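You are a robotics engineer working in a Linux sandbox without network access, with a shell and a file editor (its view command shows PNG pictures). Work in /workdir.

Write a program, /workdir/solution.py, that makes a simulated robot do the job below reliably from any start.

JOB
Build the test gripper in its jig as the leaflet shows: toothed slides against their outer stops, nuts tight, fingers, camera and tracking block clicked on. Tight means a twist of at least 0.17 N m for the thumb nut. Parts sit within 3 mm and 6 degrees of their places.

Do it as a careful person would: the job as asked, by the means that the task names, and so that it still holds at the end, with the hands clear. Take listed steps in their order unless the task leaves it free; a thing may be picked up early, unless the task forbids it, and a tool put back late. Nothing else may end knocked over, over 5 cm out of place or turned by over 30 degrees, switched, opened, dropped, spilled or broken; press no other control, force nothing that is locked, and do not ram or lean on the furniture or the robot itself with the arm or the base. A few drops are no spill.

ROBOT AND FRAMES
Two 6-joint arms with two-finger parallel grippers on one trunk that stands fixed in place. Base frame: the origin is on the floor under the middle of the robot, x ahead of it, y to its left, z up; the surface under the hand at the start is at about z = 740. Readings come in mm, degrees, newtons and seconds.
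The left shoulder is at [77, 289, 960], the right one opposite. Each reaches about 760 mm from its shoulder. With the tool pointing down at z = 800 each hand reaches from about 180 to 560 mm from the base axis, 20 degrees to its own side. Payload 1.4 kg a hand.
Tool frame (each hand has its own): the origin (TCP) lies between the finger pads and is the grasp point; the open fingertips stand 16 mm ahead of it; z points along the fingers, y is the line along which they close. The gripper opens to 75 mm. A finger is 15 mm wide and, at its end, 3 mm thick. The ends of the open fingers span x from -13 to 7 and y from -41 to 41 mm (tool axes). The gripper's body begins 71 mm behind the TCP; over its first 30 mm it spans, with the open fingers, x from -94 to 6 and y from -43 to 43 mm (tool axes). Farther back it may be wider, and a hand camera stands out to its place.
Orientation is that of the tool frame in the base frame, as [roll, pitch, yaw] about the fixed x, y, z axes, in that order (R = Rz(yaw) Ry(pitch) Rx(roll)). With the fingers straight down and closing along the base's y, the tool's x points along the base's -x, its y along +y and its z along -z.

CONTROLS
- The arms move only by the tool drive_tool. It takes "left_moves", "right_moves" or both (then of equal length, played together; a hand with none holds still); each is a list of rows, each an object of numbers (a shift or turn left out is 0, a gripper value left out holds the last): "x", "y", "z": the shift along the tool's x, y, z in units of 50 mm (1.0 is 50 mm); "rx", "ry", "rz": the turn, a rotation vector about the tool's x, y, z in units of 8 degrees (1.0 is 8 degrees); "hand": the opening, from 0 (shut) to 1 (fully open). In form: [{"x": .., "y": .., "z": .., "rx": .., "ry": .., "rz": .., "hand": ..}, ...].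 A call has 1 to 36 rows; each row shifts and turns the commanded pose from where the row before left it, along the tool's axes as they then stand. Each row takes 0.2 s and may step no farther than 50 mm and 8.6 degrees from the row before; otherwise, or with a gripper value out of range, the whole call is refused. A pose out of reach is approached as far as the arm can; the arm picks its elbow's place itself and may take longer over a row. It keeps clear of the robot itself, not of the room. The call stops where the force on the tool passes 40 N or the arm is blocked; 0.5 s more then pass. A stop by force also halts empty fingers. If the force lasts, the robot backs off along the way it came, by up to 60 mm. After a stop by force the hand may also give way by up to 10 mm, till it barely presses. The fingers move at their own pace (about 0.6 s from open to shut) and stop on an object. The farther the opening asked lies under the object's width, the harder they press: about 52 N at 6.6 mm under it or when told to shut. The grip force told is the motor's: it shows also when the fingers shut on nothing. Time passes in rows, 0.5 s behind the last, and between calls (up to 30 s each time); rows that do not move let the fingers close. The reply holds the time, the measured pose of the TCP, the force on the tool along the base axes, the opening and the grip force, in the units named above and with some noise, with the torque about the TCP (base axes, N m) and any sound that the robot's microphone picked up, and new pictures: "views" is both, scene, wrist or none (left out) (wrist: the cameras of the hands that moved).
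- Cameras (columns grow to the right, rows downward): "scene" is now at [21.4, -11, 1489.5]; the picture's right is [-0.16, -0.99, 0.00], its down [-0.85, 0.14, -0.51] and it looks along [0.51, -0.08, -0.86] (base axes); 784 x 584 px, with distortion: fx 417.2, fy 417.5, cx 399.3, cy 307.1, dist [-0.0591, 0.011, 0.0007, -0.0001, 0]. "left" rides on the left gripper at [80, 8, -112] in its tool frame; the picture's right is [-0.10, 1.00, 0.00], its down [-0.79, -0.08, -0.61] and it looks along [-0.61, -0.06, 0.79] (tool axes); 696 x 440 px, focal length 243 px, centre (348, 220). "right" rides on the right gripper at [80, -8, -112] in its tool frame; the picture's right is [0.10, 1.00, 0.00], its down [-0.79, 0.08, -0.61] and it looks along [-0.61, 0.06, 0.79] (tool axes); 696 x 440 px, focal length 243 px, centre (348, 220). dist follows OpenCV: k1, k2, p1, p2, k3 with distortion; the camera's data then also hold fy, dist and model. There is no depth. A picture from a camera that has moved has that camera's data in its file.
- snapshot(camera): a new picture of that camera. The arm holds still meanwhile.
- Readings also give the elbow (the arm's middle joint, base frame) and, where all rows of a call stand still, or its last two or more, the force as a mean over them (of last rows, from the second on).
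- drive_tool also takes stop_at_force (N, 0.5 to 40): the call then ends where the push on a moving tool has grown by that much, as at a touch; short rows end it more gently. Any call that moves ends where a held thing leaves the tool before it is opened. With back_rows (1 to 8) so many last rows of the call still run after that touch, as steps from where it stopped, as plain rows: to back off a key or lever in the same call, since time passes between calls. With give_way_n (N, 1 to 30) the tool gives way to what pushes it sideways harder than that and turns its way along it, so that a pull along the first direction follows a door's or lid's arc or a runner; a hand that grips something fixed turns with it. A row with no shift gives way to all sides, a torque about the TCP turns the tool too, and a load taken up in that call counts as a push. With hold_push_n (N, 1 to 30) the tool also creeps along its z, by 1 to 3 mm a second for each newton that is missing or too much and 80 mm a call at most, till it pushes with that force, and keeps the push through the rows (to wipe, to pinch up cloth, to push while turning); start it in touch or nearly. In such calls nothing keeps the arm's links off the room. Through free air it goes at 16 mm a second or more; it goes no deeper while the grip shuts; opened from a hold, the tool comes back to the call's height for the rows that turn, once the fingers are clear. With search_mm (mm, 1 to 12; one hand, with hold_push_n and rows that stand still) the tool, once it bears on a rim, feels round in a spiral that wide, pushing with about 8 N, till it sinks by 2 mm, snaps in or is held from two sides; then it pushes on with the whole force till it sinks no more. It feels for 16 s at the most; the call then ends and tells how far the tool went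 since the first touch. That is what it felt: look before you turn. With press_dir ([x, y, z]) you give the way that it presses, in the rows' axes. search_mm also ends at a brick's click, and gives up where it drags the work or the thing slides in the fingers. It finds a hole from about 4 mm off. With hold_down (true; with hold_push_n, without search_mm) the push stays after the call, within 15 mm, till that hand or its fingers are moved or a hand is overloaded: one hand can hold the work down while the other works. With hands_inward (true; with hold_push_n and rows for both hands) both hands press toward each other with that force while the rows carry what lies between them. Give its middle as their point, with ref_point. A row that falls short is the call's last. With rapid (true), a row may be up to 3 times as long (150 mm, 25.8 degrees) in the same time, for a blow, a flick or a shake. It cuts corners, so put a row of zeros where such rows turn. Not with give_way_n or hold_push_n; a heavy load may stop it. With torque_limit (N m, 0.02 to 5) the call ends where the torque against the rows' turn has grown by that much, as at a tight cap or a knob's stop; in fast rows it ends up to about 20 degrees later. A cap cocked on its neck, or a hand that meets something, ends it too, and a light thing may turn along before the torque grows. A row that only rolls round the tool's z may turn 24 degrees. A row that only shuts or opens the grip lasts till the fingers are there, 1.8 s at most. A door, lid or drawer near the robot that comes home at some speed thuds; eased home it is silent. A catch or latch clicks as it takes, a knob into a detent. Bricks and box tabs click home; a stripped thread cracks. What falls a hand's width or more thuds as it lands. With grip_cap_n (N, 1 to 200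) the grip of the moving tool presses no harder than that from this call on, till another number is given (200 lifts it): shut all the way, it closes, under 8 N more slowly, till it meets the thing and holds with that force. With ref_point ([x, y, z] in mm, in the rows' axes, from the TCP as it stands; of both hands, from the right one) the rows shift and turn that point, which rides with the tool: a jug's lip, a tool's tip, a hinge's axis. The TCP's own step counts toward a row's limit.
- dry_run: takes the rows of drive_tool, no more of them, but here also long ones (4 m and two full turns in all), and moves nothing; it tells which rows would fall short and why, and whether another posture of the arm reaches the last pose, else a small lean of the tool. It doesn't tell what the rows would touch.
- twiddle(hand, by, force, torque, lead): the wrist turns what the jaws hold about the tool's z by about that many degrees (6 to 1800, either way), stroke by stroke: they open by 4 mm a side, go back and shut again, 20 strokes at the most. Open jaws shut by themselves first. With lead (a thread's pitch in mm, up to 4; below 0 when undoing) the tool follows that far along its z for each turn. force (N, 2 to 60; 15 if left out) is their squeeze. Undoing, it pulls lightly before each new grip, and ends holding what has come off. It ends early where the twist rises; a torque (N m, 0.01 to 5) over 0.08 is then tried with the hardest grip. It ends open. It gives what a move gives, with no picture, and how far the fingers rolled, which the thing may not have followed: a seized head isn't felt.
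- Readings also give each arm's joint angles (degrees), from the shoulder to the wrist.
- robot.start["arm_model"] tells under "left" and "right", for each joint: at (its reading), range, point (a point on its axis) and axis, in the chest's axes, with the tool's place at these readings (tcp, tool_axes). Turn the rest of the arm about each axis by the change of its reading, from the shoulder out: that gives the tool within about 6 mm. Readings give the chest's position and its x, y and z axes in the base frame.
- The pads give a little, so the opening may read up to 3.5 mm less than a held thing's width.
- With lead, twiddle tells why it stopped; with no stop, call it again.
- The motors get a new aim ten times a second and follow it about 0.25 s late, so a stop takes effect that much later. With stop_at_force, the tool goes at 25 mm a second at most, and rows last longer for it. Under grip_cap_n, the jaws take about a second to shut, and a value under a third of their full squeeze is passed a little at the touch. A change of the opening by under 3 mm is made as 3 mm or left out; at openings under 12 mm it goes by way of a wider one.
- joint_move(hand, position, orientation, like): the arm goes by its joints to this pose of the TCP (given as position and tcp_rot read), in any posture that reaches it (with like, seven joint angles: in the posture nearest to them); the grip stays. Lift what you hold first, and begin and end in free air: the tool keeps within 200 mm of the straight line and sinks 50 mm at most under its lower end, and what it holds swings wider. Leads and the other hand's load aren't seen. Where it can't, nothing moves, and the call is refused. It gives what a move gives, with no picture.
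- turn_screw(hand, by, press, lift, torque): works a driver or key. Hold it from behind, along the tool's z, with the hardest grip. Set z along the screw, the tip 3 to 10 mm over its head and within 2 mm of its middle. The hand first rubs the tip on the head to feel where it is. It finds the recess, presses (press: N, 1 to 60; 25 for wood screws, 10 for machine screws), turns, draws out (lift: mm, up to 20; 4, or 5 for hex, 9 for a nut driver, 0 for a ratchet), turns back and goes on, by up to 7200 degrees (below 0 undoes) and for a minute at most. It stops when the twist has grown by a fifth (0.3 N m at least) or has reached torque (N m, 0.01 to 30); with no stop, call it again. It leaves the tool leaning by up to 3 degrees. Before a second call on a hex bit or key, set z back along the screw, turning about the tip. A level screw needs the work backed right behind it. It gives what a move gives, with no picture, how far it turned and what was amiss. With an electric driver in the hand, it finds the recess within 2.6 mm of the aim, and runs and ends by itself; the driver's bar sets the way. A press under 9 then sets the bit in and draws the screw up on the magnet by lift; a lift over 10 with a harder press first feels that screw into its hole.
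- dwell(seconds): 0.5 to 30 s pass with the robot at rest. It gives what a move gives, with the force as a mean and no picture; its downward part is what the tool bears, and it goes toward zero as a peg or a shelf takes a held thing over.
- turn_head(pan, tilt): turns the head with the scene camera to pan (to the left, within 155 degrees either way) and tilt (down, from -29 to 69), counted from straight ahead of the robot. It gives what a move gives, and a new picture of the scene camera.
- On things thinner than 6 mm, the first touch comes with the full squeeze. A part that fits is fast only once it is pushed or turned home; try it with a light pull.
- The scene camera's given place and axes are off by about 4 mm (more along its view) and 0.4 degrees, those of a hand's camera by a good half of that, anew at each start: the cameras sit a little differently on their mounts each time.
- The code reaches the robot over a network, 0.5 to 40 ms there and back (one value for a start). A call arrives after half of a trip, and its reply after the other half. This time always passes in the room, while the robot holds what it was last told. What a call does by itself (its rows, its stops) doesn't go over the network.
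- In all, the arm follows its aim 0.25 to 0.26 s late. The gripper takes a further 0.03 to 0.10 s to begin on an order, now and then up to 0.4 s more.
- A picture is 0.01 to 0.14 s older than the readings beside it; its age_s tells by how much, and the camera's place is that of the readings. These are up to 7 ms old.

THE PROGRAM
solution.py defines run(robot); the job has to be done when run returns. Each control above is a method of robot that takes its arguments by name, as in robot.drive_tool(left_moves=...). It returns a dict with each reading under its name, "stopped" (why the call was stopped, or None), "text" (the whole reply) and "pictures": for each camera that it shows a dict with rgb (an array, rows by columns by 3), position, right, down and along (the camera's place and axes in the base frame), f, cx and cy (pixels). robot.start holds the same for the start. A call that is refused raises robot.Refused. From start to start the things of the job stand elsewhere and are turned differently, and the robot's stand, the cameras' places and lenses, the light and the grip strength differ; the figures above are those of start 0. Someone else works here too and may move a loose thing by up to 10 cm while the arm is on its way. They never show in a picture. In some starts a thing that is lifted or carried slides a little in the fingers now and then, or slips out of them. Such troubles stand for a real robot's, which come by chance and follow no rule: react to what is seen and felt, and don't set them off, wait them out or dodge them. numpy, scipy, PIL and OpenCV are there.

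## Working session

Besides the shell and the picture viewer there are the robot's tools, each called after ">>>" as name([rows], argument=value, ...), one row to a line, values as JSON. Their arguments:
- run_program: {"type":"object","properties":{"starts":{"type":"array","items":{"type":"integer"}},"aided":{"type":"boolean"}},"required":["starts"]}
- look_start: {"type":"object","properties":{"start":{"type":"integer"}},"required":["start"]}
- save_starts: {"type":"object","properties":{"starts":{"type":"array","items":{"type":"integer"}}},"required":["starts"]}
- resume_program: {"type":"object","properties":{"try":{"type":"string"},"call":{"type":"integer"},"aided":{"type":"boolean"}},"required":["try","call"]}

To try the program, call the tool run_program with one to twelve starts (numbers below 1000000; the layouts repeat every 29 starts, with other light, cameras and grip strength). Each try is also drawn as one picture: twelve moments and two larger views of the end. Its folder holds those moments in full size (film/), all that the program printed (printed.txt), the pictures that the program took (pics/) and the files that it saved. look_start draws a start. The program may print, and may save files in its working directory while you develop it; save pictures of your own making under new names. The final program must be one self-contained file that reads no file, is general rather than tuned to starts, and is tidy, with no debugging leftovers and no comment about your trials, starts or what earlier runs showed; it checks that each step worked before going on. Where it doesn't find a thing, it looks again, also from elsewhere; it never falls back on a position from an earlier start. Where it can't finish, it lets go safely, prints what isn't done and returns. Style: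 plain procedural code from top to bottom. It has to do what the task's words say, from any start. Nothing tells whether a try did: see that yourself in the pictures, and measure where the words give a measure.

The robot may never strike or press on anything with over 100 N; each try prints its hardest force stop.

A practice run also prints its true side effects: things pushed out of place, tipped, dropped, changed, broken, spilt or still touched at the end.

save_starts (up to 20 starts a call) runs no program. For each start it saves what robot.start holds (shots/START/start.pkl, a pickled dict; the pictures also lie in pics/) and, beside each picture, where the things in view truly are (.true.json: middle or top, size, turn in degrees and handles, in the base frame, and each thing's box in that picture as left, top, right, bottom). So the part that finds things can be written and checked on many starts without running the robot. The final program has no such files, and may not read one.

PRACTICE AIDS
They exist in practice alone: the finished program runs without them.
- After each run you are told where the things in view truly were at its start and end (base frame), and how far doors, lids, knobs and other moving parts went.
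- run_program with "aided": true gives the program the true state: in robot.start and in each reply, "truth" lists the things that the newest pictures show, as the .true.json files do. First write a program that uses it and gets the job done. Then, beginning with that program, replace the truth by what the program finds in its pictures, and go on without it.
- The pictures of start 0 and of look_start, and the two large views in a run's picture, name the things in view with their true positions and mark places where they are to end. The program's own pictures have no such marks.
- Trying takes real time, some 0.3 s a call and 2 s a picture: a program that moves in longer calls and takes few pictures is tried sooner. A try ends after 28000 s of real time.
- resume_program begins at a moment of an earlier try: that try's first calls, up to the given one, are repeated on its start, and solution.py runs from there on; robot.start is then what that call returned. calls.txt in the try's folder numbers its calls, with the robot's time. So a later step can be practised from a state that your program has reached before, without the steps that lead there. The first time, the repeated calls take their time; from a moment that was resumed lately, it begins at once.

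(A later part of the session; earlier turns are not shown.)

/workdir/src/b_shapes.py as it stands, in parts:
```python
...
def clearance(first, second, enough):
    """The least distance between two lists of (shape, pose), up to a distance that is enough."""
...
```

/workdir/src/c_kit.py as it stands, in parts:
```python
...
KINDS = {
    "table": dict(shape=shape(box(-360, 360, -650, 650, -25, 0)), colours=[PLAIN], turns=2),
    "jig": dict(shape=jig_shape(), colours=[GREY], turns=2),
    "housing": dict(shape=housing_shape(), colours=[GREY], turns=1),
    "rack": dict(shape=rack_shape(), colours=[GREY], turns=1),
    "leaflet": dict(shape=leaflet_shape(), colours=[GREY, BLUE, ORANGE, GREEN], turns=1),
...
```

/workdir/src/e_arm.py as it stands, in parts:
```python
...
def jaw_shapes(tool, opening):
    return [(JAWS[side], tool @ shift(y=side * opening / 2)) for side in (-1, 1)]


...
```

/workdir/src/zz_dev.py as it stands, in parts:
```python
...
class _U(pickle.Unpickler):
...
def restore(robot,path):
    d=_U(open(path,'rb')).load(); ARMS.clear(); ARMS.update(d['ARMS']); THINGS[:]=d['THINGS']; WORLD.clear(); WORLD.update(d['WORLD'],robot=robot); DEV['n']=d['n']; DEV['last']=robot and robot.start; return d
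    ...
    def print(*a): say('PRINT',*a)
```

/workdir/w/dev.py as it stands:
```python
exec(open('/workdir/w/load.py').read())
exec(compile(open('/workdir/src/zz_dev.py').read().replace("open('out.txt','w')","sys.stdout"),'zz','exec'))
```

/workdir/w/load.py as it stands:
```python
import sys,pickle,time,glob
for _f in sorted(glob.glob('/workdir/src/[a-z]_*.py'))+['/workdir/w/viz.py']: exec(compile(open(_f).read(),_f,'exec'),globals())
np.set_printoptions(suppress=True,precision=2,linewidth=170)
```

>>> run_program(starts=[125,126,127,128,129,130,131,132])

```text
start 125: the program ran to its end; ended at 646 s after 189 calls; force stops 0; side effects: none; picture: runs/063_start125/film.png
truly, at the start (base frame, mm): servo motor middle [438.0, -235.0, 766.0], turned -25.0 degrees; driver card middle [565.0, -264.0, 762.0], turned -90.0 degrees; guide deck middle [469.0, 96.0, 752.0], turned -86.0 degrees; brass pinion middle [328.0, -101.0, 749.0], turned 42.0 degrees; toothed slide middle [367.0, -304.0, 753.0], turned 114.0 degrees; toothed slide middle [284.0, -337.0, 753.0], turned 54.0 degrees; slotted cover middle [650.0, 74.0, 748.0], turned 18.0 degrees; rubber fingertip middle [386.0, -374.0, 749.0], turned 65.0 degrees; rubber fingertip middle [435.0, -183.0, 749.0], turned 39.0 degrees; thumb nut middle [382.0, 128.0, 748.0], turned -71.0 degrees; gripper finger middle [448.0, -323.0, 748.0], turned 170.0 degrees; thumb nut middle [398.0, -102.0, 748.0], turned -69.0 degrees; gripper finger middle [676.0, -265.0, 748.0], turned -106.0 degrees; wrist camera middle [370.0, -222.0, 752.0], turned -119.0 degrees; tracking block middle [376.0, 182.0, 752.0], turned 79.0 degrees; gripper housing middle [495.0, -70.0, 779.0], turned -90.0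 degrees
truly, at the end (base frame, mm): servo motor middle [514.0, -83.0, 785.0], turned -150.0 degrees; driver card middle [565.0, -264.0, 762.0], turned -90.0 degrees; guide deck middle [469.0, 96.0, 752.0], turned -86.0 degrees; brass pinion middle [328.0, -101.0, 749.0], turned 42.0 degrees; toothed slide middle [367.0, -304.0, 753.0], turned 114.0 degrees; toothed slide middle [284.0, -337.0, 753.0], turned 54.0 degrees; slotted cover middle [650.0, 74.0, 748.0], turned 18.0 degrees; rubber fingertip middle [386.0, -374.0, 749.0], turned 65.0 degrees; rubber fingertip middle [435.0, -183.0, 749.0], turned 39.0 degrees; thumb nut middle [382.0, 128.0, 748.0], turned -71.0 degrees; gripper finger middle [448.0, -323.0, 748.0], turned 170.0 degrees; thumb nut middle [398.0, -102.0, 748.0], turned -69.0 degrees; gripper finger middle [676.0, -265.0, 748.0], turned -106.0 degrees; wrist camera middle [370.0, -222.0, 752.0], turned -119.0 degrees; tracking block middle [376.0, 182.0, 752.0], turned 79.0 degrees; tennis ball middle [378.0, 360.0, 777.0], turned -70.0 degrees

start 126: the program ran to its end; ended at 418 s after 181 calls; force stops 0; side effects: none; picture: runs/063_start126/film.png
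truly, at the start (base frame, mm): servo motor middle [332.0, 286.0, 766.0], turned 13.0 degrees; driver card middle [565.0, -114.0, 762.0], turned -90.0 degrees; guide deck middle [551.0, 296.0, 752.0], turned -26.0 degrees; brass pinion middle [398.0, 63.0, 749.0], turned -139.0 degrees; toothed slide middle [300.0, -21.0, 753.0], turned -74.0 degrees; toothed slide middle [459.0, -97.0, 753.0], turned -63.0 degrees; slotted cover middle [624.0, 87.0, 748.0], turned -160.0 degrees; rubber fingertip middle [645.0, -220.0, 749.0], turned -176.0 degrees; rubber fingertip middle [297.0, -271.0, 749.0], turned 131.0 degrees; thumb nut middle [364.0, 128.0, 748.0], turned 131.0 degrees; gripper finger middle [587.0, -207.0, 753.0], turned 27.0 degrees; thumb nut middle [403.0, -50.0, 748.0], turned -7.0 degrees; gripper finger middle [452.0, -291.0, 748.0], turned 25.0 degrees; wrist camera middle [435.0, -224.0, 752.0], turned 100.0 degrees; tracking block middle [558.0, 447.0, 752.0], turned -149.0 degrees; gripper housing middle [495.0, 80.0, 779.0], turned -90.0 degrees
truly, at the end (base frame, mm): servo motor middle [495.0, 70.0, 776.0], turned -90.0 degrees; driver card middle [479.0, 108.0, 777.0], turned -91.0 degrees; guide deck middle [551.0, 296.0, 752.0], turned -26.0 degrees; brass pinion middle [398.0, 63.0, 749.0], turned -139.0 degrees; toothed slide middle [300.0, -21.0, 753.0], turned -74.0 degrees; toothed slide middle [459.0, -97.0, 753.0], turned -63.0 degrees; slotted cover middle [624.0, 87.0, 748.0], turned -160.0 degrees; rubber fingertip middle [645.0, -220.0, 749.0], turned -176.0 degrees; rubber fingertip middle [297.0, -271.0, 749.0], turned 131.0 degrees; thumb nut middle [364.0, 128.0, 748.0], turned 131.0 degrees; gripper finger middle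 [587.0, -207.0, 753.0], turned 27.0 degrees; thumb nut middle [403.0, -50.0, 748.0], turned -7.0 degrees; gripper finger middle [452.0, -291.0, 748.0], turned 25.0 degrees; wrist camera middle [435.0, -224.0, 752.0], turned 100.0 degrees; tracking block middle [558.0, 447.0, 752.0], turned -149.0 degrees; tennis ball middle [372.0, 497.0, 777.0], turned -56.0 degrees

start 127: the program ran to its end; ended at 2715 s after 1124 calls; force stops 0; side effects: gr body was pushed out of place; picture: runs/063_start127/film.png
truly, at the start (base frame, mm): servo motor middle [414.0, 273.0, 766.0], turned -104.0 degrees; driver card middle [565.0, -214.0, 762.0], turned -90.0 degrees; guide deck middle [335.0, 138.0, 752.0], turned -1.0 degrees; brass pinion middle [348.0, 280.0, 749.0], turned 106.0 degrees; toothed slide middle [377.0, -131.0, 753.0], turned -156.0 degrees; toothed slide middle [351.0, -249.0, 753.0], turned -67.0 degrees; slotted cover middle [553.0, 193.0, 748.0], turned -125.0 degrees; rubber fingertip middle [402.0, -218.0, 749.0], turned -5.0 degrees; rubber fingertip middle [661.0, -173.0, 749.0], turned -158.0 degrees; thumb nut middle [344.0, -8.0, 748.0], turned 50.0 degrees; gripper finger middle [490.0, -205.0, 748.0], turned 157.0 degrees; thumb nut middle [313.0, -67.0, 748.0], turned -89.0 degrees; gripper finger middle [609.0, -419.0, 748.0], turned -7.0 degrees; wrist camera middle [461.0, -314.0, 752.0], turned -72.0 degrees; tracking block middle [445.0, 198.0, 752.0], turned -135.0 degrees; gripper housing middle [495.0, -20.0, 779.0], turned -90.0 degrees
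truly, at the end (base frame, mm): guide deck middle [422.0, -93.0, 780.0], turned 90.0 degrees; slotted cover middle [423.0, -93.0, 801.0], turned -90.0 degrees; rubber fingertip middle [443.0, -75.0, 805.0], turned -116.0 degrees; rubber fingertip middle [423.0, -65.0, 847.0], turned 90.0 degrees; thumb nut middle [461.0, -93.0, 806.0], turned -16.0 degrees; gripper finger middle [423.0, -127.0, 826.0], turned -89.0 degrees; thumb nut middle [385.0, -93.0, 806.0], turned -95.0 degrees; gripper finger middle [422.0, -58.0, 826.0], turned 90.0 degrees; wrist camera middle [423.0, -163.0, 783.0], turned 91.0 degrees; tracking block middle [422.0, -23.0, 780.0], turned -90.0 degrees; tennis ball middle [584.0, 431.0, 777.0], turned -61.0 degrees; small grey dish middle [584.0, 431.0, 750.0], turned -61.0 degrees

start 128: the program ran to its end; ended at 901 s after 312 calls; force stops 0; side effects: none; picture: runs/063_start128/film.png
truly, at the start (base frame, mm): servo motor middle [309.0, -211.0, 766.0], turned -84.0 degrees; driver card middle [565.0, -264.0, 762.0], turned -90.0 degrees; guide deck middle [327.0, 140.0, 752.0], turned -42.0 degrees; brass pinion middle [380.0, 12.0, 749.0], turned -124.0 degrees; toothed slide middle [427.0, -258.0, 753.0], turned 83.0 degrees; toothed slide middle [330.0, -351.0, 753.0], turned 130.0 degrees; slotted cover middle [573.0, 183.0, 748.0], turned 135.0 degrees; rubber fingertip middle [581.0, -27.0, 749.0], turned 67.0 degrees; rubber fingertip middle [668.0, -250.0, 749.0], turned -102.0 degrees; thumb nut middle [309.0, -4.0, 748.0], turned -151.0 degrees; gripper finger middle [480.0, -286.0, 748.0], turned 156.0 degrees; thumb nut middle [401.0, -143.0, 748.0], turned -46.0 degrees; gripper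 finger middle [447.0, -441.0, 748.0], turned -115.0 degrees; wrist camera middle [346.0, -288.0, 752.0], turned -99.0 degrees; tracking block middle [460.0, 61.0, 752.0], turned -146.0 degrees; gripper housing middle [495.0, -70.0, 779.0], turned -90.0 degrees
truly, at the end (base frame, mm): guide deck middle [495.0, -70.0, 787.0], turned -91.0 degrees; brass pinion middle [495.0, -70.0, 800.0], turned -91.0 degrees; toothed slide middle [503.0, -53.0, 804.0], turned 89.0 degrees; toothed slide middle [486.0, -87.0, 804.0], turned -91.0 degrees; slotted cover middle [567.0, -26.0, 756.0], turned 123.0 degrees; rubber fingertip middle [615.0, -7.0, 749.0], turned -12.0 degrees; rubber fingertip middle [668.0, -250.0, 749.0], turned -102.0 degrees; thumb nut middle [309.0, -4.0, 748.0], turned -151.0 degrees; gripper finger middle [480.0, -286.0, 748.0], turned 156.0 degrees; thumb nut middle [401.0, -143.0, 748.0], turned -46.0 degrees; gripper finger middle [447.0, -441.0, 748.0], turned -115.0 degrees; wrist camera middle [346.0, -288.0, 752.0], turned -99.0 degrees; tracking block middle [460.0, 61.0, 752.0], turned -146.0 degrees; tennis ball middle [562.0, 336.0, 777.0], turned -114.0 degrees

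start 129: the program ran to its end; ended at 2165 s after 1077 calls; force stops 0; side effects: none; picture: runs/063_start129/film.png
truly, at the start (base frame, mm): servo motor middle [656.0, 35.0, 766.0], turned -20.0 degrees; driver card middle [615.0, -264.0, 762.0], turned -90.0 degrees; guide deck middle [584.0, 294.0, 752.0], turned 20.0 degrees; brass pinion middle [431.0, 26.0, 749.0], turned -38.0 degrees; toothed slide middle [422.0, -174.0, 753.0], turned 78.0 degrees; toothed slide middle [455.0, -249.0, 753.0], turned 148.0 degrees; slotted cover middle [478.0, 151.0, 748.0], turned -18.0 degrees; rubber fingertip middle [553.0, -217.0, 749.0], turned 12.0 degrees; rubber fingertip middle [655.0, -150.0, 749.0], turned 29.0 degrees; thumb nut middle [428.0, -102.0, 748.0], turned 17.0 degrees; gripper finger middle [582.0, -305.0, 752.0], turned -96.0 degrees; thumb nut middle [359.0, -168.0, 748.0], turned 81.0 degrees; gripper finger middle [694.0, -312.0, 748.0], turned 124.0 degrees; wrist camera middle [459.0, -464.0, 752.0], turned -47.0 degrees; tracking block middle [370.0, 231.0, 752.0], turned 90.0 degrees; tennis ball middle [394.0, 359.0, 777.0], turned -67.0 degrees
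truly, at the end (base frame, mm): guide deck middle [544.0, -70.0, 786.0], turned 90.0 degrees; brass pinion middle [545.0, -70.0, 800.0], turned -90.0 degrees; toothed slide middle [552.0, -54.0, 804.0], turned 90.0 degrees; slotted cover middle [545.0, -70.0, 807.0], turned -90.0 degrees; rubber fingertip middle [545.0, -42.0, 853.0], turned -91.0 degrees; rubber fingertip middle [545.0, -100.0, 853.0], turned 89.0 degrees; thumb nut middle [507.0, -70.0, 812.0], turned -39.0 degrees; gripper finger middle [544.0, -107.0, 832.0], turned -91.0 degrees; thumb nut middle [583.0, -71.0, 812.0], turned 79.0 degrees; gripper finger middle [544.0, -35.0, 832.0], turned 89.0 degrees; wrist camera middle [544.0, -140.0, 789.0], turned -1.0 degrees; tracking block middle [545.0, 0.0, 786.0], turned -90.0 degrees; tennis ball middle [394.0, 359.0, 777.0], turned -67.0 degrees; small grey dish middle [394.0, 359.0, 750.0], turned -67.0 degrees

start 130: the program ran to its end; ended at 2672 s after 1257 calls; force stops 2, the hardest at 43 N; side effects: gr body was pushed out of place; gr tip0 is still touched; picture: runs/063_start130/film.png
truly, at the start (base frame, mm): servo motor middle [423.0, 212.0, 766.0], turned 42.0 degrees; driver card middle [615.0, -114.0, 762.0], turned -90.0 degrees; guide deck middle [528.0, 261.0, 752.0], turned -114.0 degrees; brass pinion middle [409.0, 397.0, 749.0], turned -153.0 degrees; toothed slide middle [422.0, -96.0, 753.0], turned -175.0 degrees; toothed slide middle [486.0, -168.0, 753.0], turned -119.0 degrees; slotted cover middle [678.0, 239.0, 748.0], turned -179.0 degrees; rubber fingertip middle [669.0, -27.0, 749.0], turned -62.0 degrees; rubber fingertip middle [352.0, 12.0, 749.0], turned -95.0 degrees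; thumb nut middle [442.0, 68.0, 748.0], turned 173.0 degrees; gripper finger middle [455.0, -23.0, 748.0], turned 141.0 degrees; thumb nut middle [347.0, -29.0, 748.0], turned -156.0 degrees; gripper finger middle [567.0, -189.0, 751.0], turned -105.0 degrees; wrist camera middle [520.0, -243.0, 752.0], turned -151.0 degrees; tracking block middle [604.0, 400.0, 752.0], turned -143.0 degrees; gripper housing middle [545.0, 80.0, 779.0], turned -90.0 degrees
truly, at the end (base frame, mm): guide deck middle [371.0, 20.0, 784.0], turned -155.0 degrees; brass pinion middle [372.0, 17.0, 798.0], turned -156.0 degrees; toothed slide middle [391.0, 17.0, 800.0], turned 25.0 degrees; slotted cover middle [372.0, 17.0, 804.0], turned 25.0 degrees; rubber fingertip middle [403.0, 19.0, 850.0], turned 27.0 degrees; rubber fingertip middle [389.0, 18.0, 814.0], turned -141.0 degrees; thumb nut middle [388.0, -18.0, 803.0], turned 9.0 degrees; gripper finger middle [407.0, 26.0, 830.0], turned 26.0 degrees; thumb nut middle [357.0, 50.0, 816.0], turned 105.0 degrees; gripper finger middle [342.0, -2.0, 829.0], turned -155.0 degrees; wrist camera middle [308.0, -10.0, 787.0], turned -65.0 degrees; tracking block middle [434.0, 49.0, 784.0], turned -154.0 degrees; gripper housing middle [370.0, 21.0, 777.0], turned -155.0 degrees

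start 131: the program ran to its end; ended at 4292 s after 2048 calls; force stops 0; side effects: none; picture: runs/063_start131/film.png
truly, at the start (base frame, mm): servo motor middle [291.0, 112.0, 766.0], turned 127.0 degrees; driver card middle [565.0, -114.0, 762.0], turned -90.0 degrees; guide deck middle [406.0, 259.0, 752.0], turned 173.0 degrees; brass pinion middle [439.0, -74.0, 749.0], turned 38.0 degrees; toothed slide middle [384.0, -112.0, 753.0], turned -99.0 degrees; toothed slide middle [389.0, -330.0, 753.0], turned -7.0 degrees; slotted cover middle [630.0, 201.0, 748.0], turned -22.0 degrees; rubber fingertip middle [569.0, -344.0, 749.0], turned -32.0 degrees; rubber fingertip middle [466.0, -191.0, 749.0], turned -25.0 degrees; thumb nut middle [372.0, 117.0, 748.0], turned -144.0 degrees; gripper finger middle [565.0, -168.0, 772.0], turned -90.0 degrees; thumb nut middle [407.0, -6.0, 748.0], turned -19.0 degrees; gripper finger middle [584.0, -242.0, 753.0], turned 1.0 degrees; wrist camera middle [365.0, -189.0, 752.0], turned 163.0 degrees; tracking block middle [536.0, 378.0, 752.0], turned 179.0 degrees; gripper housing middle [495.0, 80.0, 779.0], turned -90.0 degrees
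truly, at the end (base frame, mm): guide deck middle [494.0, 80.0, 786.0], turned 90.0 degrees; slotted cover middle [495.0, 80.0, 807.0], turned 90.0 degrees; rubber fingertip middle [495.0, 103.0, 853.0], turned -90.0 degrees; rubber fingertip middle [513.0, 96.0, 811.0], turned -50.0 degrees; thumb nut middle [533.0, 80.0, 812.0], turned 93.0 degrees; gripper finger middle [495.0, 110.0, 832.0], turned 89.0 degrees; thumb nut middle [457.0, 80.0, 812.0], turned -64.0 degrees; gripper finger middle [494.0, 44.0, 832.0], turned -90.0 degrees; wrist camera middle [494.0, 10.0, 789.0], turned 179.0 degrees; tracking block middle [495.0, 150.0, 786.0], turned -90.0 degrees; tennis ball middle [356.0, 418.0, 777.0], turned -66.0 degrees; small grey dish middle [356.0, 418.0, 750.0], turned -66.0 degrees

start 132: the program ran to its end; ended at 1449 s after 653 calls; force stops 0; side effects: none; picture: runs/063_start132/film.png
truly, at the start (base frame, mm): servo motor middle [377.0, 167.0, 766.0], turned -166.0 degrees; driver card middle [565.0, -314.0, 762.0], turned -90.0 degrees; guide deck middle [423.0, 61.0, 752.0], turned -54.0 degrees; brass pinion middle [375.0, 288.0, 749.0], turned 159.0 degrees; toothed slide middle [379.0, -272.0, 753.0], turned 130.0 degrees; toothed slide middle [452.0, -287.0, 753.0], turned -81.0 degrees; slotted cover middle [730.0, 87.0, 748.0], turned 63.0 degrees; rubber fingertip middle [632.0, -289.0, 749.0], turned 160.0 degrees; rubber fingertip middle [630.0, -379.0, 749.0], turned -101.0 degrees; thumb nut middle [298.0, -93.0, 748.0], turned -134.0 degrees; gripper finger middle [546.0, -347.0, 753.0], turned -81.0 degrees; thumb nut middle [384.0, -152.0, 748.0], turned -82.0 degrees; gripper finger middle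 [505.0, -530.0, 748.0], turned 180.0 degrees; wrist camera middle [463.0, -466.0, 752.0], turned 128.0 degrees; tracking block middle [603.0, 139.0, 752.0], turned 113.0 degrees; tennis ball middle [506.0, 328.0, 777.0], turned -101.0 degrees
truly, at the end (base frame, mm): guide deck middle [495.0, -120.0, 786.0], turned -91.0 degrees; toothed slide middle [503.0, -103.0, 804.0], turned 89.0 degrees; toothed slide middle [487.0, -137.0, 804.0], turned -92.0 degrees; slotted cover middle [495.0, -120.0, 807.0], turned 89.0 degrees; rubber fingertip middle [632.0, -289.0, 749.0], turned 160.0 degrees; rubber fingertip middle [630.0, -379.0, 749.0], turned -101.0 degrees; gripper finger middle [546.0, -347.0, 753.0], turned -81.0 degrees; thumb nut middle [533.0, -120.0, 812.0], turned -132.0 degrees; gripper finger middle [505.0, -530.0, 748.0], turned 180.0 degrees; wrist camera middle [463.0, -466.0, 752.0], turned 128.0 degrees; tracking block middle [603.0, 139.0, 752.0], turned 113.0 degrees; tennis ball middle [506.0, 328.0, 777.0], turned -101.0 degrees; small grey dish middle [506.0, 328.0, 750.0], turned -101.0 degrees
```

```bash
cd /workdir; ./tr 063 150
```

```text
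== 063_start125
s0 [72 t179] the right arm was stopped: stopped in row 12 (right hand): the held thing left the tool
s0 [89 t245] no way was found to take the servo.
s0 [111 t359] the jaws did not close on the servo as planned.
s0 [133 t445] the jaws did not close on the servo as planned.
s0 [153 t523] the jaws did not close on the servo as planned.
s0 [175 t606] the jaws did not close on the servo as planned.
s0 [187 t640] the jaws did not close on the servo as planned.
s0 [187 t640] Stopped, as too many tries have failed. Not done: servo, driver card, guide deck, pinion, left slide, right slide, cover, far thumb nut,
== 063_start126
s1 [108 t227] SABOTAGE driver card.
s1 [122 t264] the card is not where it was.
s1 [132 t291] the card is not where it was.
s1 [144 t321] the card is not where it was.
s1 [156 t353] the card is not where it was.
s1 [168 t383] the card is not where it was.
s1 [180 t413] the card is not where it was.
s1 [180 t413] Stopped, as too many tries have failed. Not done: driver card, guide deck, pinion, left slide, right slide, cover, far thumb nut, near t
== 063_start127
s3 [160 t311] SABOTAGE pinion.
s9 [632 t1251] SABOTAGE tracking block.
s10 [678 t1332] SABOTAGE wrist camera.
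s11 [755 t1479] SABOTAGE left finger.
s13 [872 t1777] SABOTAGE left fingertip.
s13 [896 t1868] no way was found to take the left fingertip.
s14 [980 t2123] no way was found to take the right fingertip.
s14 [991 t2205] the jaws did not close on the tip as planned.
s14 [994 t2213] no way was found to take the right fingertip.
s14 [1022 t2360] the right arm found no free way.
s14 [1090 t2580] the right fingertip was not found.
s14 [1109 t2656] the right fingertip was not found.
s14 [1123 t2708] the right fingertip was not found.
s14 [1123 t2708] Stopped, as too many tries have failed. Not done: right fingertip, the last check of the slides.
== 063_start128
s3 [155 t311] SABOTAGE pinion.
s6 [261 t497] SABOTAGE cover.
s6 [267 t514] no way was found to take the cover.
s6 [271 t553] no way was found to take the cover.
s6 [287 t674] no way was found to take the cover.
s6 [291 t714] no way was found to take the cover.
s6 [307 t827] no way was found to take the cover.
s6 [311 t867] no way was found to take the cover.
s6 [311 t867] Stopped, as too many tries have failed. Not done: cover, far thumb nut, near thumb nut, tracking block, wrist camera, left finger, right
== 063_start129
s3 [157 t319] SABOTAGE pinion.
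s3 [183 t399] the jaws did not close on the pinion as planned.
s5 [262 t554] SABOTAGE right slide.
s6 [318 t683] SABOTAGE cover.
s8 [552 t1127] SABOTAGE near thumb nut.
s8 [577 t1184] the nut has turned in the jaws, and its tilt can't be told from above.
s10 [809 t1665] the right arm was stopped: stopped in row 16 (right hand): the held thing left the tool
s11 [880 t1800] SABOTAGE left finger.
s12 [966 t1976] SABOTAGE right finger.
s15 [1061 t2129]   slide True [-0.31 -0.32  0.38  0.02 -0.01  0.  ]
s15 [1064 t2138]   slide True [-1.63  0.06  0.52  0.3  -0.02 -0.68]
s15 [1076 t2161]   slide True [ 0.26  0.04  0.52  0.3  -0.02 -0.68]
s15 [1076 t2161] The gripper is built.
== 063_start130
s0 [71 t190] SABOTAGE servo.
s4 [224 t521] SABOTAGE left slide.
s9 [732 t1538] SABOTAGE tracking block.
s9 [871 t1846] the tracking block could not be brought into a fit hold.
s10 [930 t1952] SABOTAGE wrist camera.
s12 [1058 t2191] SABOTAGE right finger.
s13 [1107 t2287] SABOTAGE left fingertip.
s13 [1126 t2348] the left arm can't reach as far as it should.
s14 [1222 t2622] the left arm was stopped: stopped in row 9 (left hand): the arm was blocked (hand on something outside)
s14 [1227 t2628] the left arm was stopped: stopped in row 9 (left hand): the arm was blocked (hand on something outside)
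s14 [1232 t2635] the left arm was stopped: stopped in row 9 (left hand): the arm was blocked (hand on something outside)
s14 [1237 t2641] the left arm was stopped: stopped in row 8 (left hand): the arm was blocked (hand on something outside)
s14 [1242 t2649] the left arm was stopped: stopped in row 14 (left hand): the arm was blocked
s14 [1247 t2656] the left arm was stopped: stopped in row 14 (left hand): the force on the tool passed its limit at 43 N (the readings are from after 
s14 [1252 t2664] the left arm was stopped: stopped in row 16 (left hand): the force on the tool passed its limit at 42 N (the readings are from after 
s14 [1252 t2664] Stopped, as too many tries have failed. Not done: right fingertip, the last check of the slides.
== 063_start131
s0 [75 t190] SABOTAGE servo.
s0 [151 t412] the servo is not where it was.
s6 [364 t762] SABOTAGE cover.
s9 [807 t1778] SABOTAGE tracking block.
s10 [931 t2058] SABOTAGE wrist camera.
s11 [1155 t2433] the left finger does not go in.
s11 [1321 t2683] the left finger does not go in.
s11 [1424 t2852] the left finger does not go in.
s11 [1546 t3081] the left finger does not go in.
s11 [1689 t3305] the left finger does not go in.
s11 [1719 t3399] the right arm was stopped: it fell short.
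s13 [1882 t3679] SABOTAGE left fingertip.
s13 [1902 t3752] no way was found to take the left fingertip.
s14 [1961 t3937] no way was found to take the right fingertip.
s14 [1963 t3971] no way was found to take the right fingertip.
s14 [1964 t3971] no way was found to take the right fingertip.
s14 [1992 t4100] the right fingertip was not found.
s14 [2001 t4136] no way was found to take the right fingertip.
s14 [2032 t4240] the right fingertip was not found.
s14 [2047 t4289] the right fingertip was not found.
s14 [2047 t4289] Stopped, as too many tries have failed. Not done: right fingertip, the last check of the slides.
== 063_start132
s0 [68 t177] SABOTAGE servo.
s4 [210 t477] SABOTAGE left slide.
s5 [262 t595] SABOTAGE right slide.
s7 [344 t772] SABOTAGE far thumb nut.
s8 [539 t1182] SABOTAGE near thumb nut.
s8 [553 t1214] the near thumb nut was not found.
s8 [567 t1245] the near thumb nut was not found.
s8 [592 t1305] the near thumb nut was not found.
s8 [610 t1350] the near thumb nut was not found.
s8 [632 t1397] the near thumb nut was not found.
s8 [652 t1443] the near thumb nut was not found.
s8 [652 t1443] Stopped, as too many tries have failed. Not done: near thumb nut, tracking block, wrist camera, left finger, right finger, left fingert
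```

```bash
cd /workdir; grep -a -v '^\[[0-9]* t[0-9]* r[0-9]*\] *recognise' runs/063_start125/out.txt | awk '/CHECKPOINT s0/{f=1} f' | cut -c1-230 | head -90
```

```text
[58 t155 r197] CHECKPOINT s0 call 58
[60 t158 r199]   look scene  
[60 t158 r200]   seated? True [161.29 -65.58 -10.34  -0.07   0.21  64.92]
[60 t158 r200] servo plan right seat cost 28.5 w 40 58 58 grip [10.  0. 26.] tcp [10.   -4.15 33.  ] lean 20 q [28. 48. 79. 35. 99. 28.]
[63 t164 r202]   look right hous66 jig65 rack68 slid64 serv83 fing82 card65 came54 tip83 
[65 t168 r204]   look right hous64 jig68 rack73 slid67 serv81 fing82 fing69 card73 came49 pini64 tip81 
[65 t168 r204]   at grasp: miss [-2.17 -1.17 -0.72  0.05 -0.24 -0.18] lag [-0.09 -0.28 -0.3   0.46 -0.39 -0.14]
[67 t171 r206]   look right hous65 jig66 rack73 slid67 serv79 fing83 card73 came48 pini63 tip89 
[67 t171 r206]   at grasp: miss [ 0.83  1.32  0.72 -0.15 -0.12 -0.15] lag [-0.09 -0.35 -0.08  0.35 -0.48 -0.25]
[68 t173 r207]   width 39.5 40 50.8
[70 t174 r209]   look right hous66 jig?42 rack69 slid60 serv75 fing85 card67 came50 pini65 nut83 [6.63, 6.62] 
[70 t174 r209]   in hand True [ 0.02  0.63  1.69  0.27 -0.11 -0.21] [0.27 0.42 0.48 0.43 0.38 0.63]
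[71 t179 r211]   TEXT stopped in row 12 (right hand): the held thing left the tool; the commanded pose is now the measured one ['stopped in row 12 (right hand): the held thing left the tool; the commanded pose is now the measured 
[72 t179 r212] 
[72 t179 r212] PRINT Trouble: the right arm was stopped: stopped in row 12 (right hand): the held thing left the tool; the commanded pose is now the measured one.
[75 t185 r214]   look scene  
[77 t189 r220]   look right hous61 jig?37 rack?24 cove91 slid84 fing79 came66 tip88 nut77 [6.16, 6.07] 
[79 t192 r223]   look right hous62 jig?29 rack59 cove83 fing70 tip88 [3.9, 3.9] 
[81 t197 r227]   look right hous58 jig53 deck80 pini63 nut87 
[81 t197 r227]   search seat (0.25287232520941794, (1.0, 0.5), array([ 3.75,  0.13, -3.98,  3.58,  2.66,  0.62]))
[83 t202 r230]   look scene  
[85 t207 r232]   look right hous66 jig46 deck80 nut76 
[85 t207 r335]   fallen [508.64 -76.19 782.  ] [(0.59, 0.96, array([ 0.4,  0.3, -0.9])), (0.58, 0.96, array([-0.2,  0.6, -0.8])), (0.57, 0.96, array([-0.2, -0.7,  0.7])), (0.6, 0.96, array([ 0.5, -0.9, -0. ]))]
[87 t241 r343]   look right hous61 jig49 rack74 cove76 tip88 
[87 t241 r348]   fallen [508.64 -76.19 782.  ] [(0.66, 1.99, array([ 0.5, -0.9, -0. ])), (0.57, 1.85, array([-0.5,  0.9, -0. ])), (0.53, 1.83, array([-0.5,  0.9, -0. ])), (0.57, 1.82, array([-0.5,  0.9, -0. ]))]
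[89 t245 r351]   look right hous69 jig?37 rack64 deck86 serv64 card75 [3.96, 3.96] 
[89 t245 r351]   FOUND fallen? True [513.19 -83.01 785.29] 0.644417416940612 [-0.   -1.   -0.01]
[89 t245 r351]   seated? True [-13.62  15.57  34.74 -81.02  47.73 -47.23]
[89 t245 r636] 
[89 t245 r636] PRINT Trouble: no way was found to take the servo.
[91 t278 r644]   look scene  
[93 t283 r647]   look right hous60 jig62 rack83 cove77 slid81 came46 tip87 nut63 
[93 t283 r648]   search seat (0.35500044400944436, (1.0, 0.8433333333333334), array([-1.11, -3.6 , -3.04,  2.52, -0.7 , -0.27]))
[95 t288 r650]   look scene  
[97 t292 r653]   look right hous63 jig58 rack71 deck90 cove76 came48 tip86 nut67 
[97 t292 r718]   fallen [507.97 -75.35 782.  ] [(0.74, 1.1, array([ 0.2, -0.1, -1. ])), (0.65, 1.03, array([ 0.4, -0.4, -0.8])), (0.66, 1.01, array([ 0.5, -0.9, -0. ])), (0.66, 1.01, array([ 0.5, -0.9, -0. ]))]
[99 t324 r724]   look right hous58 jig52 rack67 deck94 card76 tip84 
[99 t324 r726]   fallen [507.97 -75.35 782.  ] [(0.68, 2.06, array([ 0.5, -0.9,  0. ])), (0.69, 2.05, array([ 0.5, -0.9,  0. ])), (0.68, 2.04, array([ 0.5, -0.9,  0. ])), (0.54, 1.9, array([-0.5,  0.9,  0. ]))]
[101 t329 r728]   look right hous77 jig49 serv55 nut78 
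[101 t329 r728]   FOUND fallen? True [513.09 -83.31 785.83] 0.5526827026245713 [ 0.03 -1.   -0.  ]
[101 t329 r728]   seated? True [-13.33  15.66  34.74 -81.58  46.34 -49.03]
[101 t329 r733] servo plan left regrasp cost 62.6 w 40 58 58 grip [10.  0. 26.] tcp [10.   -9.76 15.85] lean 40 q [ 20.  42. 104.  25. 129.  77.]
[105 t343 r739]   look left serv72 nut82 pini74 cove85 tip91 hous72 jig?43 rack73 [5.67, 5.92] 
[107 t347 r741]   look left hous66 jig?40 rack60 serv70 came69 tip88 nut78 [4.73, 4.72] 
[107 t347 r741]   at grasp: miss [ 2.1  -1.42  1.28  0.37  0.45  0.13] lag [-0.01 -0.39  1.26 -0.37 -0.11 -0.42]
[109 t352 r743]   look left hous67 jig53 rack58 serv68 came70 tip90 nut78 
[109 t352 r743]   at grasp: miss [-0.03 -0.12  0.74  0.4   0.15  0.06] lag [-0.04 -0.22  0.95 -0.18 -0.34 -0.53]
[110 t358 r745]   width 44.8 40 50.9
[111 t359 r745] 
[111 t359 r745] PRINT Trouble: the jaws did not close on the servo as planned.
[114 t366 r748]   look scene  
[116 t370 r751]   look right hous62 jig61 rack70 deck81 card77 tip77 
[116 t370 r751]   search seat (0.3387931705825394, (0.9914893617021276, 0.7833333333333333), array([ 1.82, -2.58,  1.68,  3.36,  0.9 ,  0.8 ]))
[118 t375 r754]   look scene  
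[120 t379 r757]   look right hous63 jig60 rack71 deck85 fing66 tip87 nut70 
[120 t379 r820]   fallen [508.65 -77.24 782.  ] [(0.71, 1.05, array([ 0.5, -0.9, -0. ])), (0.7, 1.04, array([ 0.6, -0.8, -0.1])), (0.66, 1.02, array([ 0.5, -0.8, -0.1])), (0.68, 1.02, array([ 0.5, -0.9, -0. ]))]
[122 t413 r828]   look right nut76 deck79 hous65 jig?43 [2.63, 2.63] 
[122 t413 r830]   fallen [508.65 -77.24 782.  ] [(0.57, 1.99, array([ 0.5, -0.9, -0. ])), (0.57, 1.95, array([ 0.5, -0.9, -0. ])), (0.51, 1.87, array([-0.5,  0.9, -0. ])), (0.57, 1.86, array([ 0.5, -0.9, -0. ]))]
[124 t418 r835]   look right hous71 jig49 rack72 cove77 serv63 tip89 
[124 t418 r835]   FOUND fallen? True [512.97 -83.24 785.47] 0.6265037593498286 [ 0.01 -1.   -0.  ]
[124 t418 r835]   seated? True [-13.56  15.41  34.77 -81.11  47.06 -47.45]
[124 t418 r839] servo plan right regrasp cost 63.5 w 40 58 58 grip [10.  0. 26.] tcp [ 10.  -11.   27.5] lean 0 q [41. 51. 83. 47. 89. 73.]
[127 t428 r842]   look right serv63 tip88 nut81 came67 slid85 cove83 deck83 hous71 jig?40 [6.57, 6.62] 
[129 t432 r844]   look right serv63 tip86 nut81 came63 cove83 deck95 hous64 jig?38 [5.69, 5.74] 
[129 t432 r844]   at grasp: miss [-0.24 -1.36 -3.04  0.26  0.01 -0.2 ] lag [-0.15 -0.68  0.5  -0.15  0.25 -0.12]
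[131 t438 r847]   look right serv60 tip86 nut80 came62 cove84 deck96 hous64 jig?40 [5.68, 5.72] 
[131 t438 r847]   at grasp: miss [-0.22 -0.75  0.19 -0.08  0.03 -0.29] lag [-0.13 -0.49  0.18  0.    0.31 -0.28]
[132 t444 r850]   width 44.8 40 50.9
[133 t445 r850] 
[133 t445 r850] PRINT Trouble: the jaws did not close on the servo as planned.
[136 t453 r853]   look scene  
[138 t457 r856]   look right hous57 jig53 rack47 deck80 fing78 
[138 t457 r856]   search seat (0.27020380487502377, (1.0, 0.6233333333333333), array([ 1.86, -0.71, -1.71,  0.89, -0.24, -0.47]))
[140 t462 r858]   look scene  
[142 t467 r860]   look right hous64 jig48 deck83 nut77 
[142 t467 r907]   fallen [508.06 -75.47 782.  ] [(0.59, 0.97, array([-0.2,  0.6, -0.8])), (0.57, 0.96, array([-0.1,  0.6, -0.8])), (0.57, 0.93, array([ 0.5, -0.9, -0. ])), (0.57, 0.91, array([ 0.5, -0.9, -0. ]))]
[144 t501 r914]   look right hous61 jig48 rack73 cove75 tip89 
[144 t501 r915]   fallen [508.06 -75.47 782.  ] [(0.66, 1.96, array([ 0.5, -0.9, -0. ])), (0.66, 1.94, array([ 0.5, -0.9, -0. ])), (0.66, 1.92, array([ 0.5, -0.9, -0. ])), (0.66, 1.91, array([ 0.5, -0.9, -0. ]))]
[146 t504 r917]   look right serv64 card79 deck86 hous67 jig?36 rack66 [3.93, 3.99] 
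[146 t504 r918]   FOUND fallen? True [513.14 -83.01 785.06] 0.6426151518238234 [-0.01 -1.   -0.01]
[146 t504 r918]   seated? True [-13.74  15.43  34.63 -81.05  47.35 -46.55]
[146 t504 r922] servo plan right regrasp cost 62.2 w 40 58 58 grip [10.  0. 26.] tcp [ 10.   -10.57  22.61] lean 10 q [  8.  38. 107.  35.  80. -80.]
[149 t511 r925]   look right serv66 nut79 pini68 tip84 cove73 hous71 jig?41 rack67 [5.36, 5.49] 
[151 t515 r927]   look right serv71 nut83 pini66 tip84 cove76 came57 hous70 jig?39 rack79 [6.12, 6.23] 
[151 t515 r927]   at grasp: miss [ 0.74  0.43 -0.51  0.12 -0.2   0.05] lag [ 0.15 -0.16 -0.52  0.54  0.29  0.17]
[152 t522 r929]   width 44.8 40 51.1
[153 t523 r929] 
[153 t523 r929] PRINT Trouble: the jaws did not close on the servo as planned.
[156 t530 r932]   look scene  
[158 t534 r935]   look right hous58 jig56 rack81 cove76 slid83 came45 tip84 
```

View /workdir/runs/063_start125/film.png

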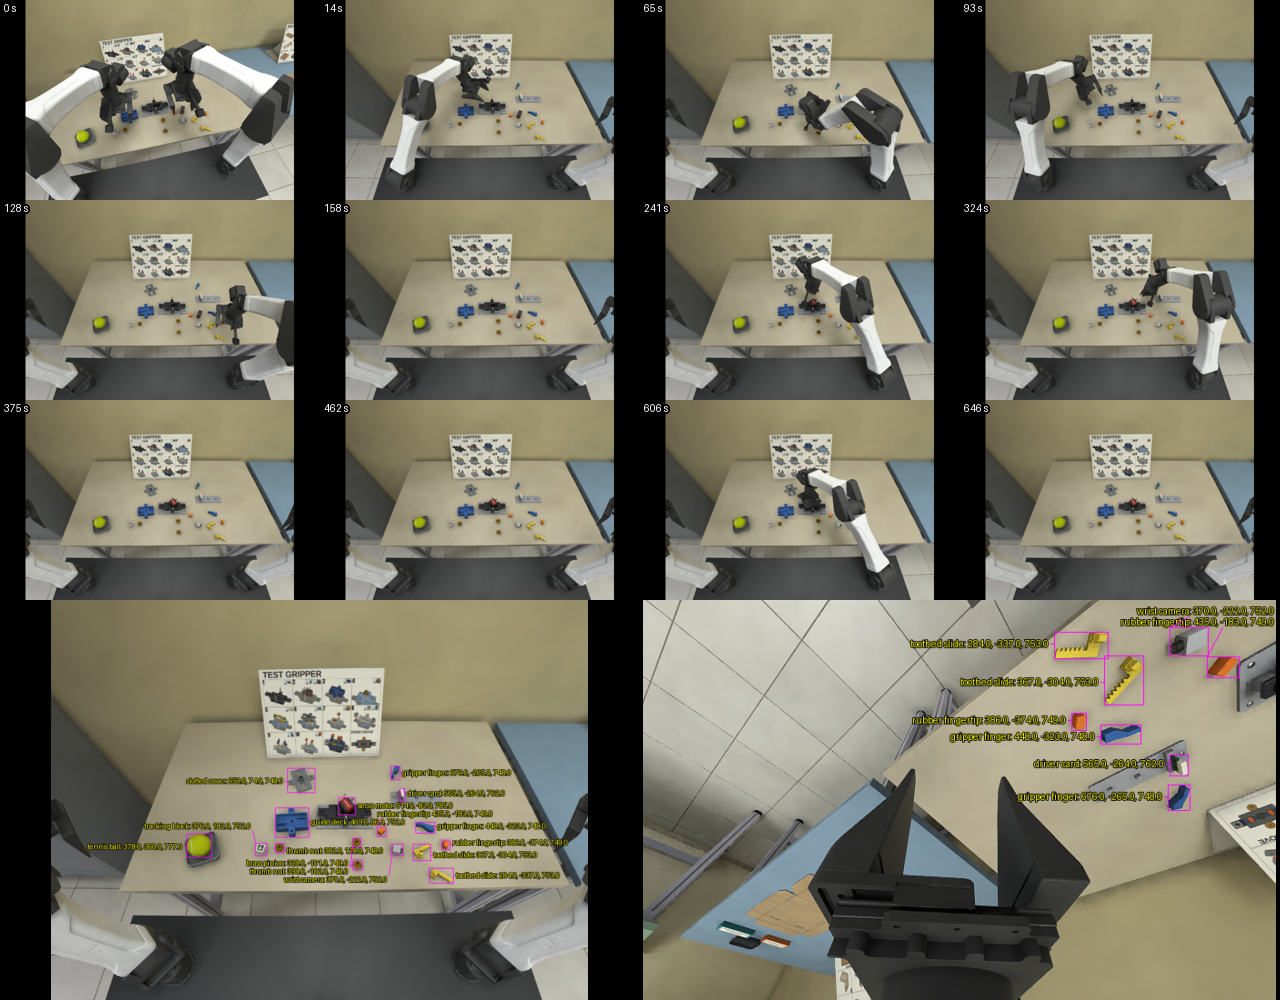

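```bash
cd /workdir; cat > w/c125.py <<'EOF'
exec(open('/workdir/w/dev.py').read())
restore(None,'/workdir/runs/063_start125/ck_s0.pkl')
for n,h in ((109,'left'),(131,'right'),(151,'right')):
    v=pickle.load(open(f'/workdir/runs/063_start125/v{n:04d}.pkl','rb'))
    tool=v['hands'][h][0]
    for name,T in v['things']:
        if name in('housing','servo'):
            print(n,name,[round(clearance(jaw_shapes(tool,w),[(KINDS[name]['shape'],T)],5),1) for w in (58,52,48,44.8,40)])
EOF
python3 w/c125.py; python3 w/v.py 63_125 servo 60 109 131 151; grep -n "def jaw_shapes" -A28 src/e_arm.py
```

```text
109 housing [5, 5, 5, 5, 5]
109 servo [5, 5, 5, 5, 5]
131 housing [5, 5, 5, 5, 5]
131 servo [5, 5, 5, 5, 5]
151 housing [5, 5, 5, 5, 5]
151 servo [5, 5, 5, 5, 5]
96:def jaw_shapes(tool, opening):
97-    return [(JAWS[side], tool @ shift(y=side * opening / 2)) for side in (-1, 1)]
98-
99-
100-def hand_shapes(tool, opening):
101-    return jaw_shapes(tool, opening) + [(PALM, tool), (CAMERA_CASE, tool)]
102-
103-
104-HAND_CORNERS = np.vstack([apply(T, body["hull"]) for body, T in hand_shapes(np.eye(4), WIDE_OPEN)])
105-HAND_CORNERS = HAND_CORNERS[ConvexHull(HAND_CORNERS).vertices]
106-
107-
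108-def trunk_room(hand, q):
109-    """Millimetres left between the robot's body and the hand or the wrist."""
110-    frames = link_frames(hand, q)
111-    points = np.concatenate([apply(frames[6], HAND_CORNERS), apply(frames[3], WRIST["hull"])], -2)
112-    return (np.abs(points) - TRUNK).max(-1).min(-1)
113-
114-
```

View /workdir/w/a.png

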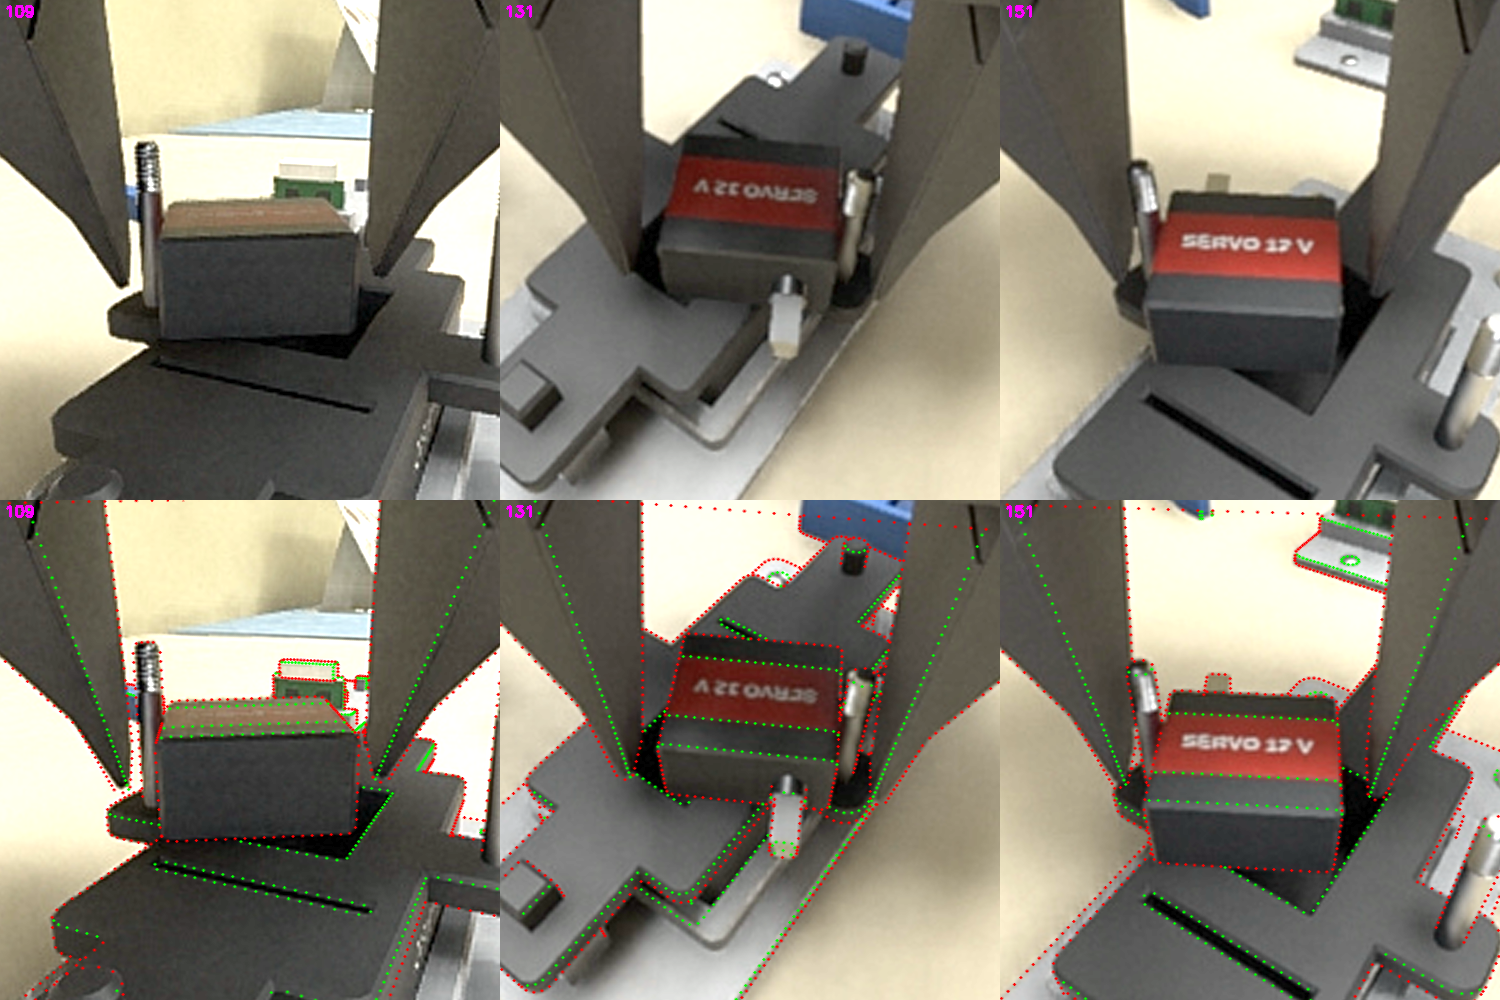

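```bash
cd /workdir; grep -a -v 'recognise' runs/063_start126/out.txt | awk '/SABOTAGE/{f=1} f' | cut -c1-200 | head -32; python3 w/v.py 63_126 housing 70 112 114 118 122 raw
```

```text
[108 t227 r244] SABOTAGE driver card [-16.19 -14.84]
[108 t227 r244] 
[108 t227 r244] PRINT Trouble: SABOTAGE driver card.
[110 t233 r247]   look scene  
[112 t237 r253]   look left cove82 deck76 hous73 serv58 jig?42 [3.31, 3.31] 
[114 t242 r261]   look left hous71 jig?43 deck78 cove80 serv66 nut78 [4.16, 4.15] 
[116 t247 r269]   look left hous68 jig70 rack58 deck79 cove81 serv63 
[116 t247 r270]   search seat (0.48283390437322, (0.9590163934426229, 0.4066666666666667), array([ 7.28, -0.55, -2.72,  2.07,  3.51, -2.27]))
[119 t256 r275]   look right card36 fing78 came59 tip89 fing77 rack65 [3.99, 4.04] 
[119 t256 r275]   seated? True [219.    63.42  -6.54   0.48  -0.47  -0.44]
[119 t256 r289] driver card plan right SLANT cost 10.4 w 8 26 None grip [ 0.  0. 31.] tcp [ 1.24 -2.58 34.17] lean 23 q [17. 60. 63. 37. 81.  7.]
[122 t264 r294]   look right slid64 card?27 fing75 tip90 cove83 rack62 serv72 hous70 jig56 [5.66, 5.98] 
[122 t264 r294] 
[122 t264 r294] PRINT Trouble: the card is not where it was.
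[124 t269 r297]   look scene  
[126 t274 r302]   look left hous72 jig52 deck83 cove85 serv63 
[126 t274 r305]   search seat (0.3945769184766994, (0.9044117647058824, 0.9066666666666666), array([ 2.1 , -0.74, 10.98, -0.09,  2.21, -0.5 ]))
[129 t283 r310]   look right card37 fing75 came59 tip88 fing79 rack61 [3.91, 3.99] 
[129 t283 r310]   seated? True [218.75  62.22  -7.1    2.53  -0.02   0.92]
[129 t283 r326] driver card plan right SLANT cost 11.0 w 8 26 None grip [ 0.  0. 31.] tcp [-0.55 -2.43 34.47] lean 18 q [21. 66. 49. 51. 99. 29.]
[132 t291 r330]   look right slid49 card!16 fing75 cove86 rack63 hous68 jig63 [4.07, 4.19] GONE ['card']
[132 t291 r330] 
[132 t291 r330] PRINT Trouble: the card is not where it was.
[134 t296 r334]   look scene  
[136 t300 r337]   look left hous65 jig68 deck84 cove85 serv73 nut88 
[136 t300 r339]   search seat (0.4337924224810607, (0.8333333333333334, 0.38), array([-1.24, -1.33, -1.95,  0.15,  0.26, -0.3 ]))
[139 t309 r345]   look right rack66 fing77 fing81 card?33 came62 tip89 [4.49, 4.07] 
[141 t313 r348]   look right card41 fing79 tip86 cove82 rack58 hous83 jig61 [4.8, 4.9] 
[141 t313 r348]   seated? True [220.53  62.19  -6.62   4.94  10.36  -1.17]
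[141 t313 r359] driver card plan right SLANT cost 10.4 w 30 48 None grip [ 2.  0. 35.] tcp [ 2.43 -0.   46.09] lean 21 q [ 9. 59. 67. 46. 71. 99.]
[144 t321 r363]   look right card?34 slid70 fing75 nut81 came54 rack47 jig88 [4.47, 4.5] 
[144 t321 r363] Traceback (most recent call last):
  File "/workdir/w/v.py", line 17, in <module>
    v,S,names,d=load_view(run,n)
                ~~~~~~~~~^^^^^^^
  File "/workdir/w/v.py", line 6, in load_view
    d=pickle.load(open(f'{run_dir(run)}/v{int(n):04d}.pkl','rb'))
                  ~~~~^^^^^^^^^^^^^^^^^^^^^^^^^^^^^^^^^^^^^^^^^^
FileNotFoundError: [Errno 2] No such file or directory: '/workdir/runs/063_start126/v0118.pkl'
```

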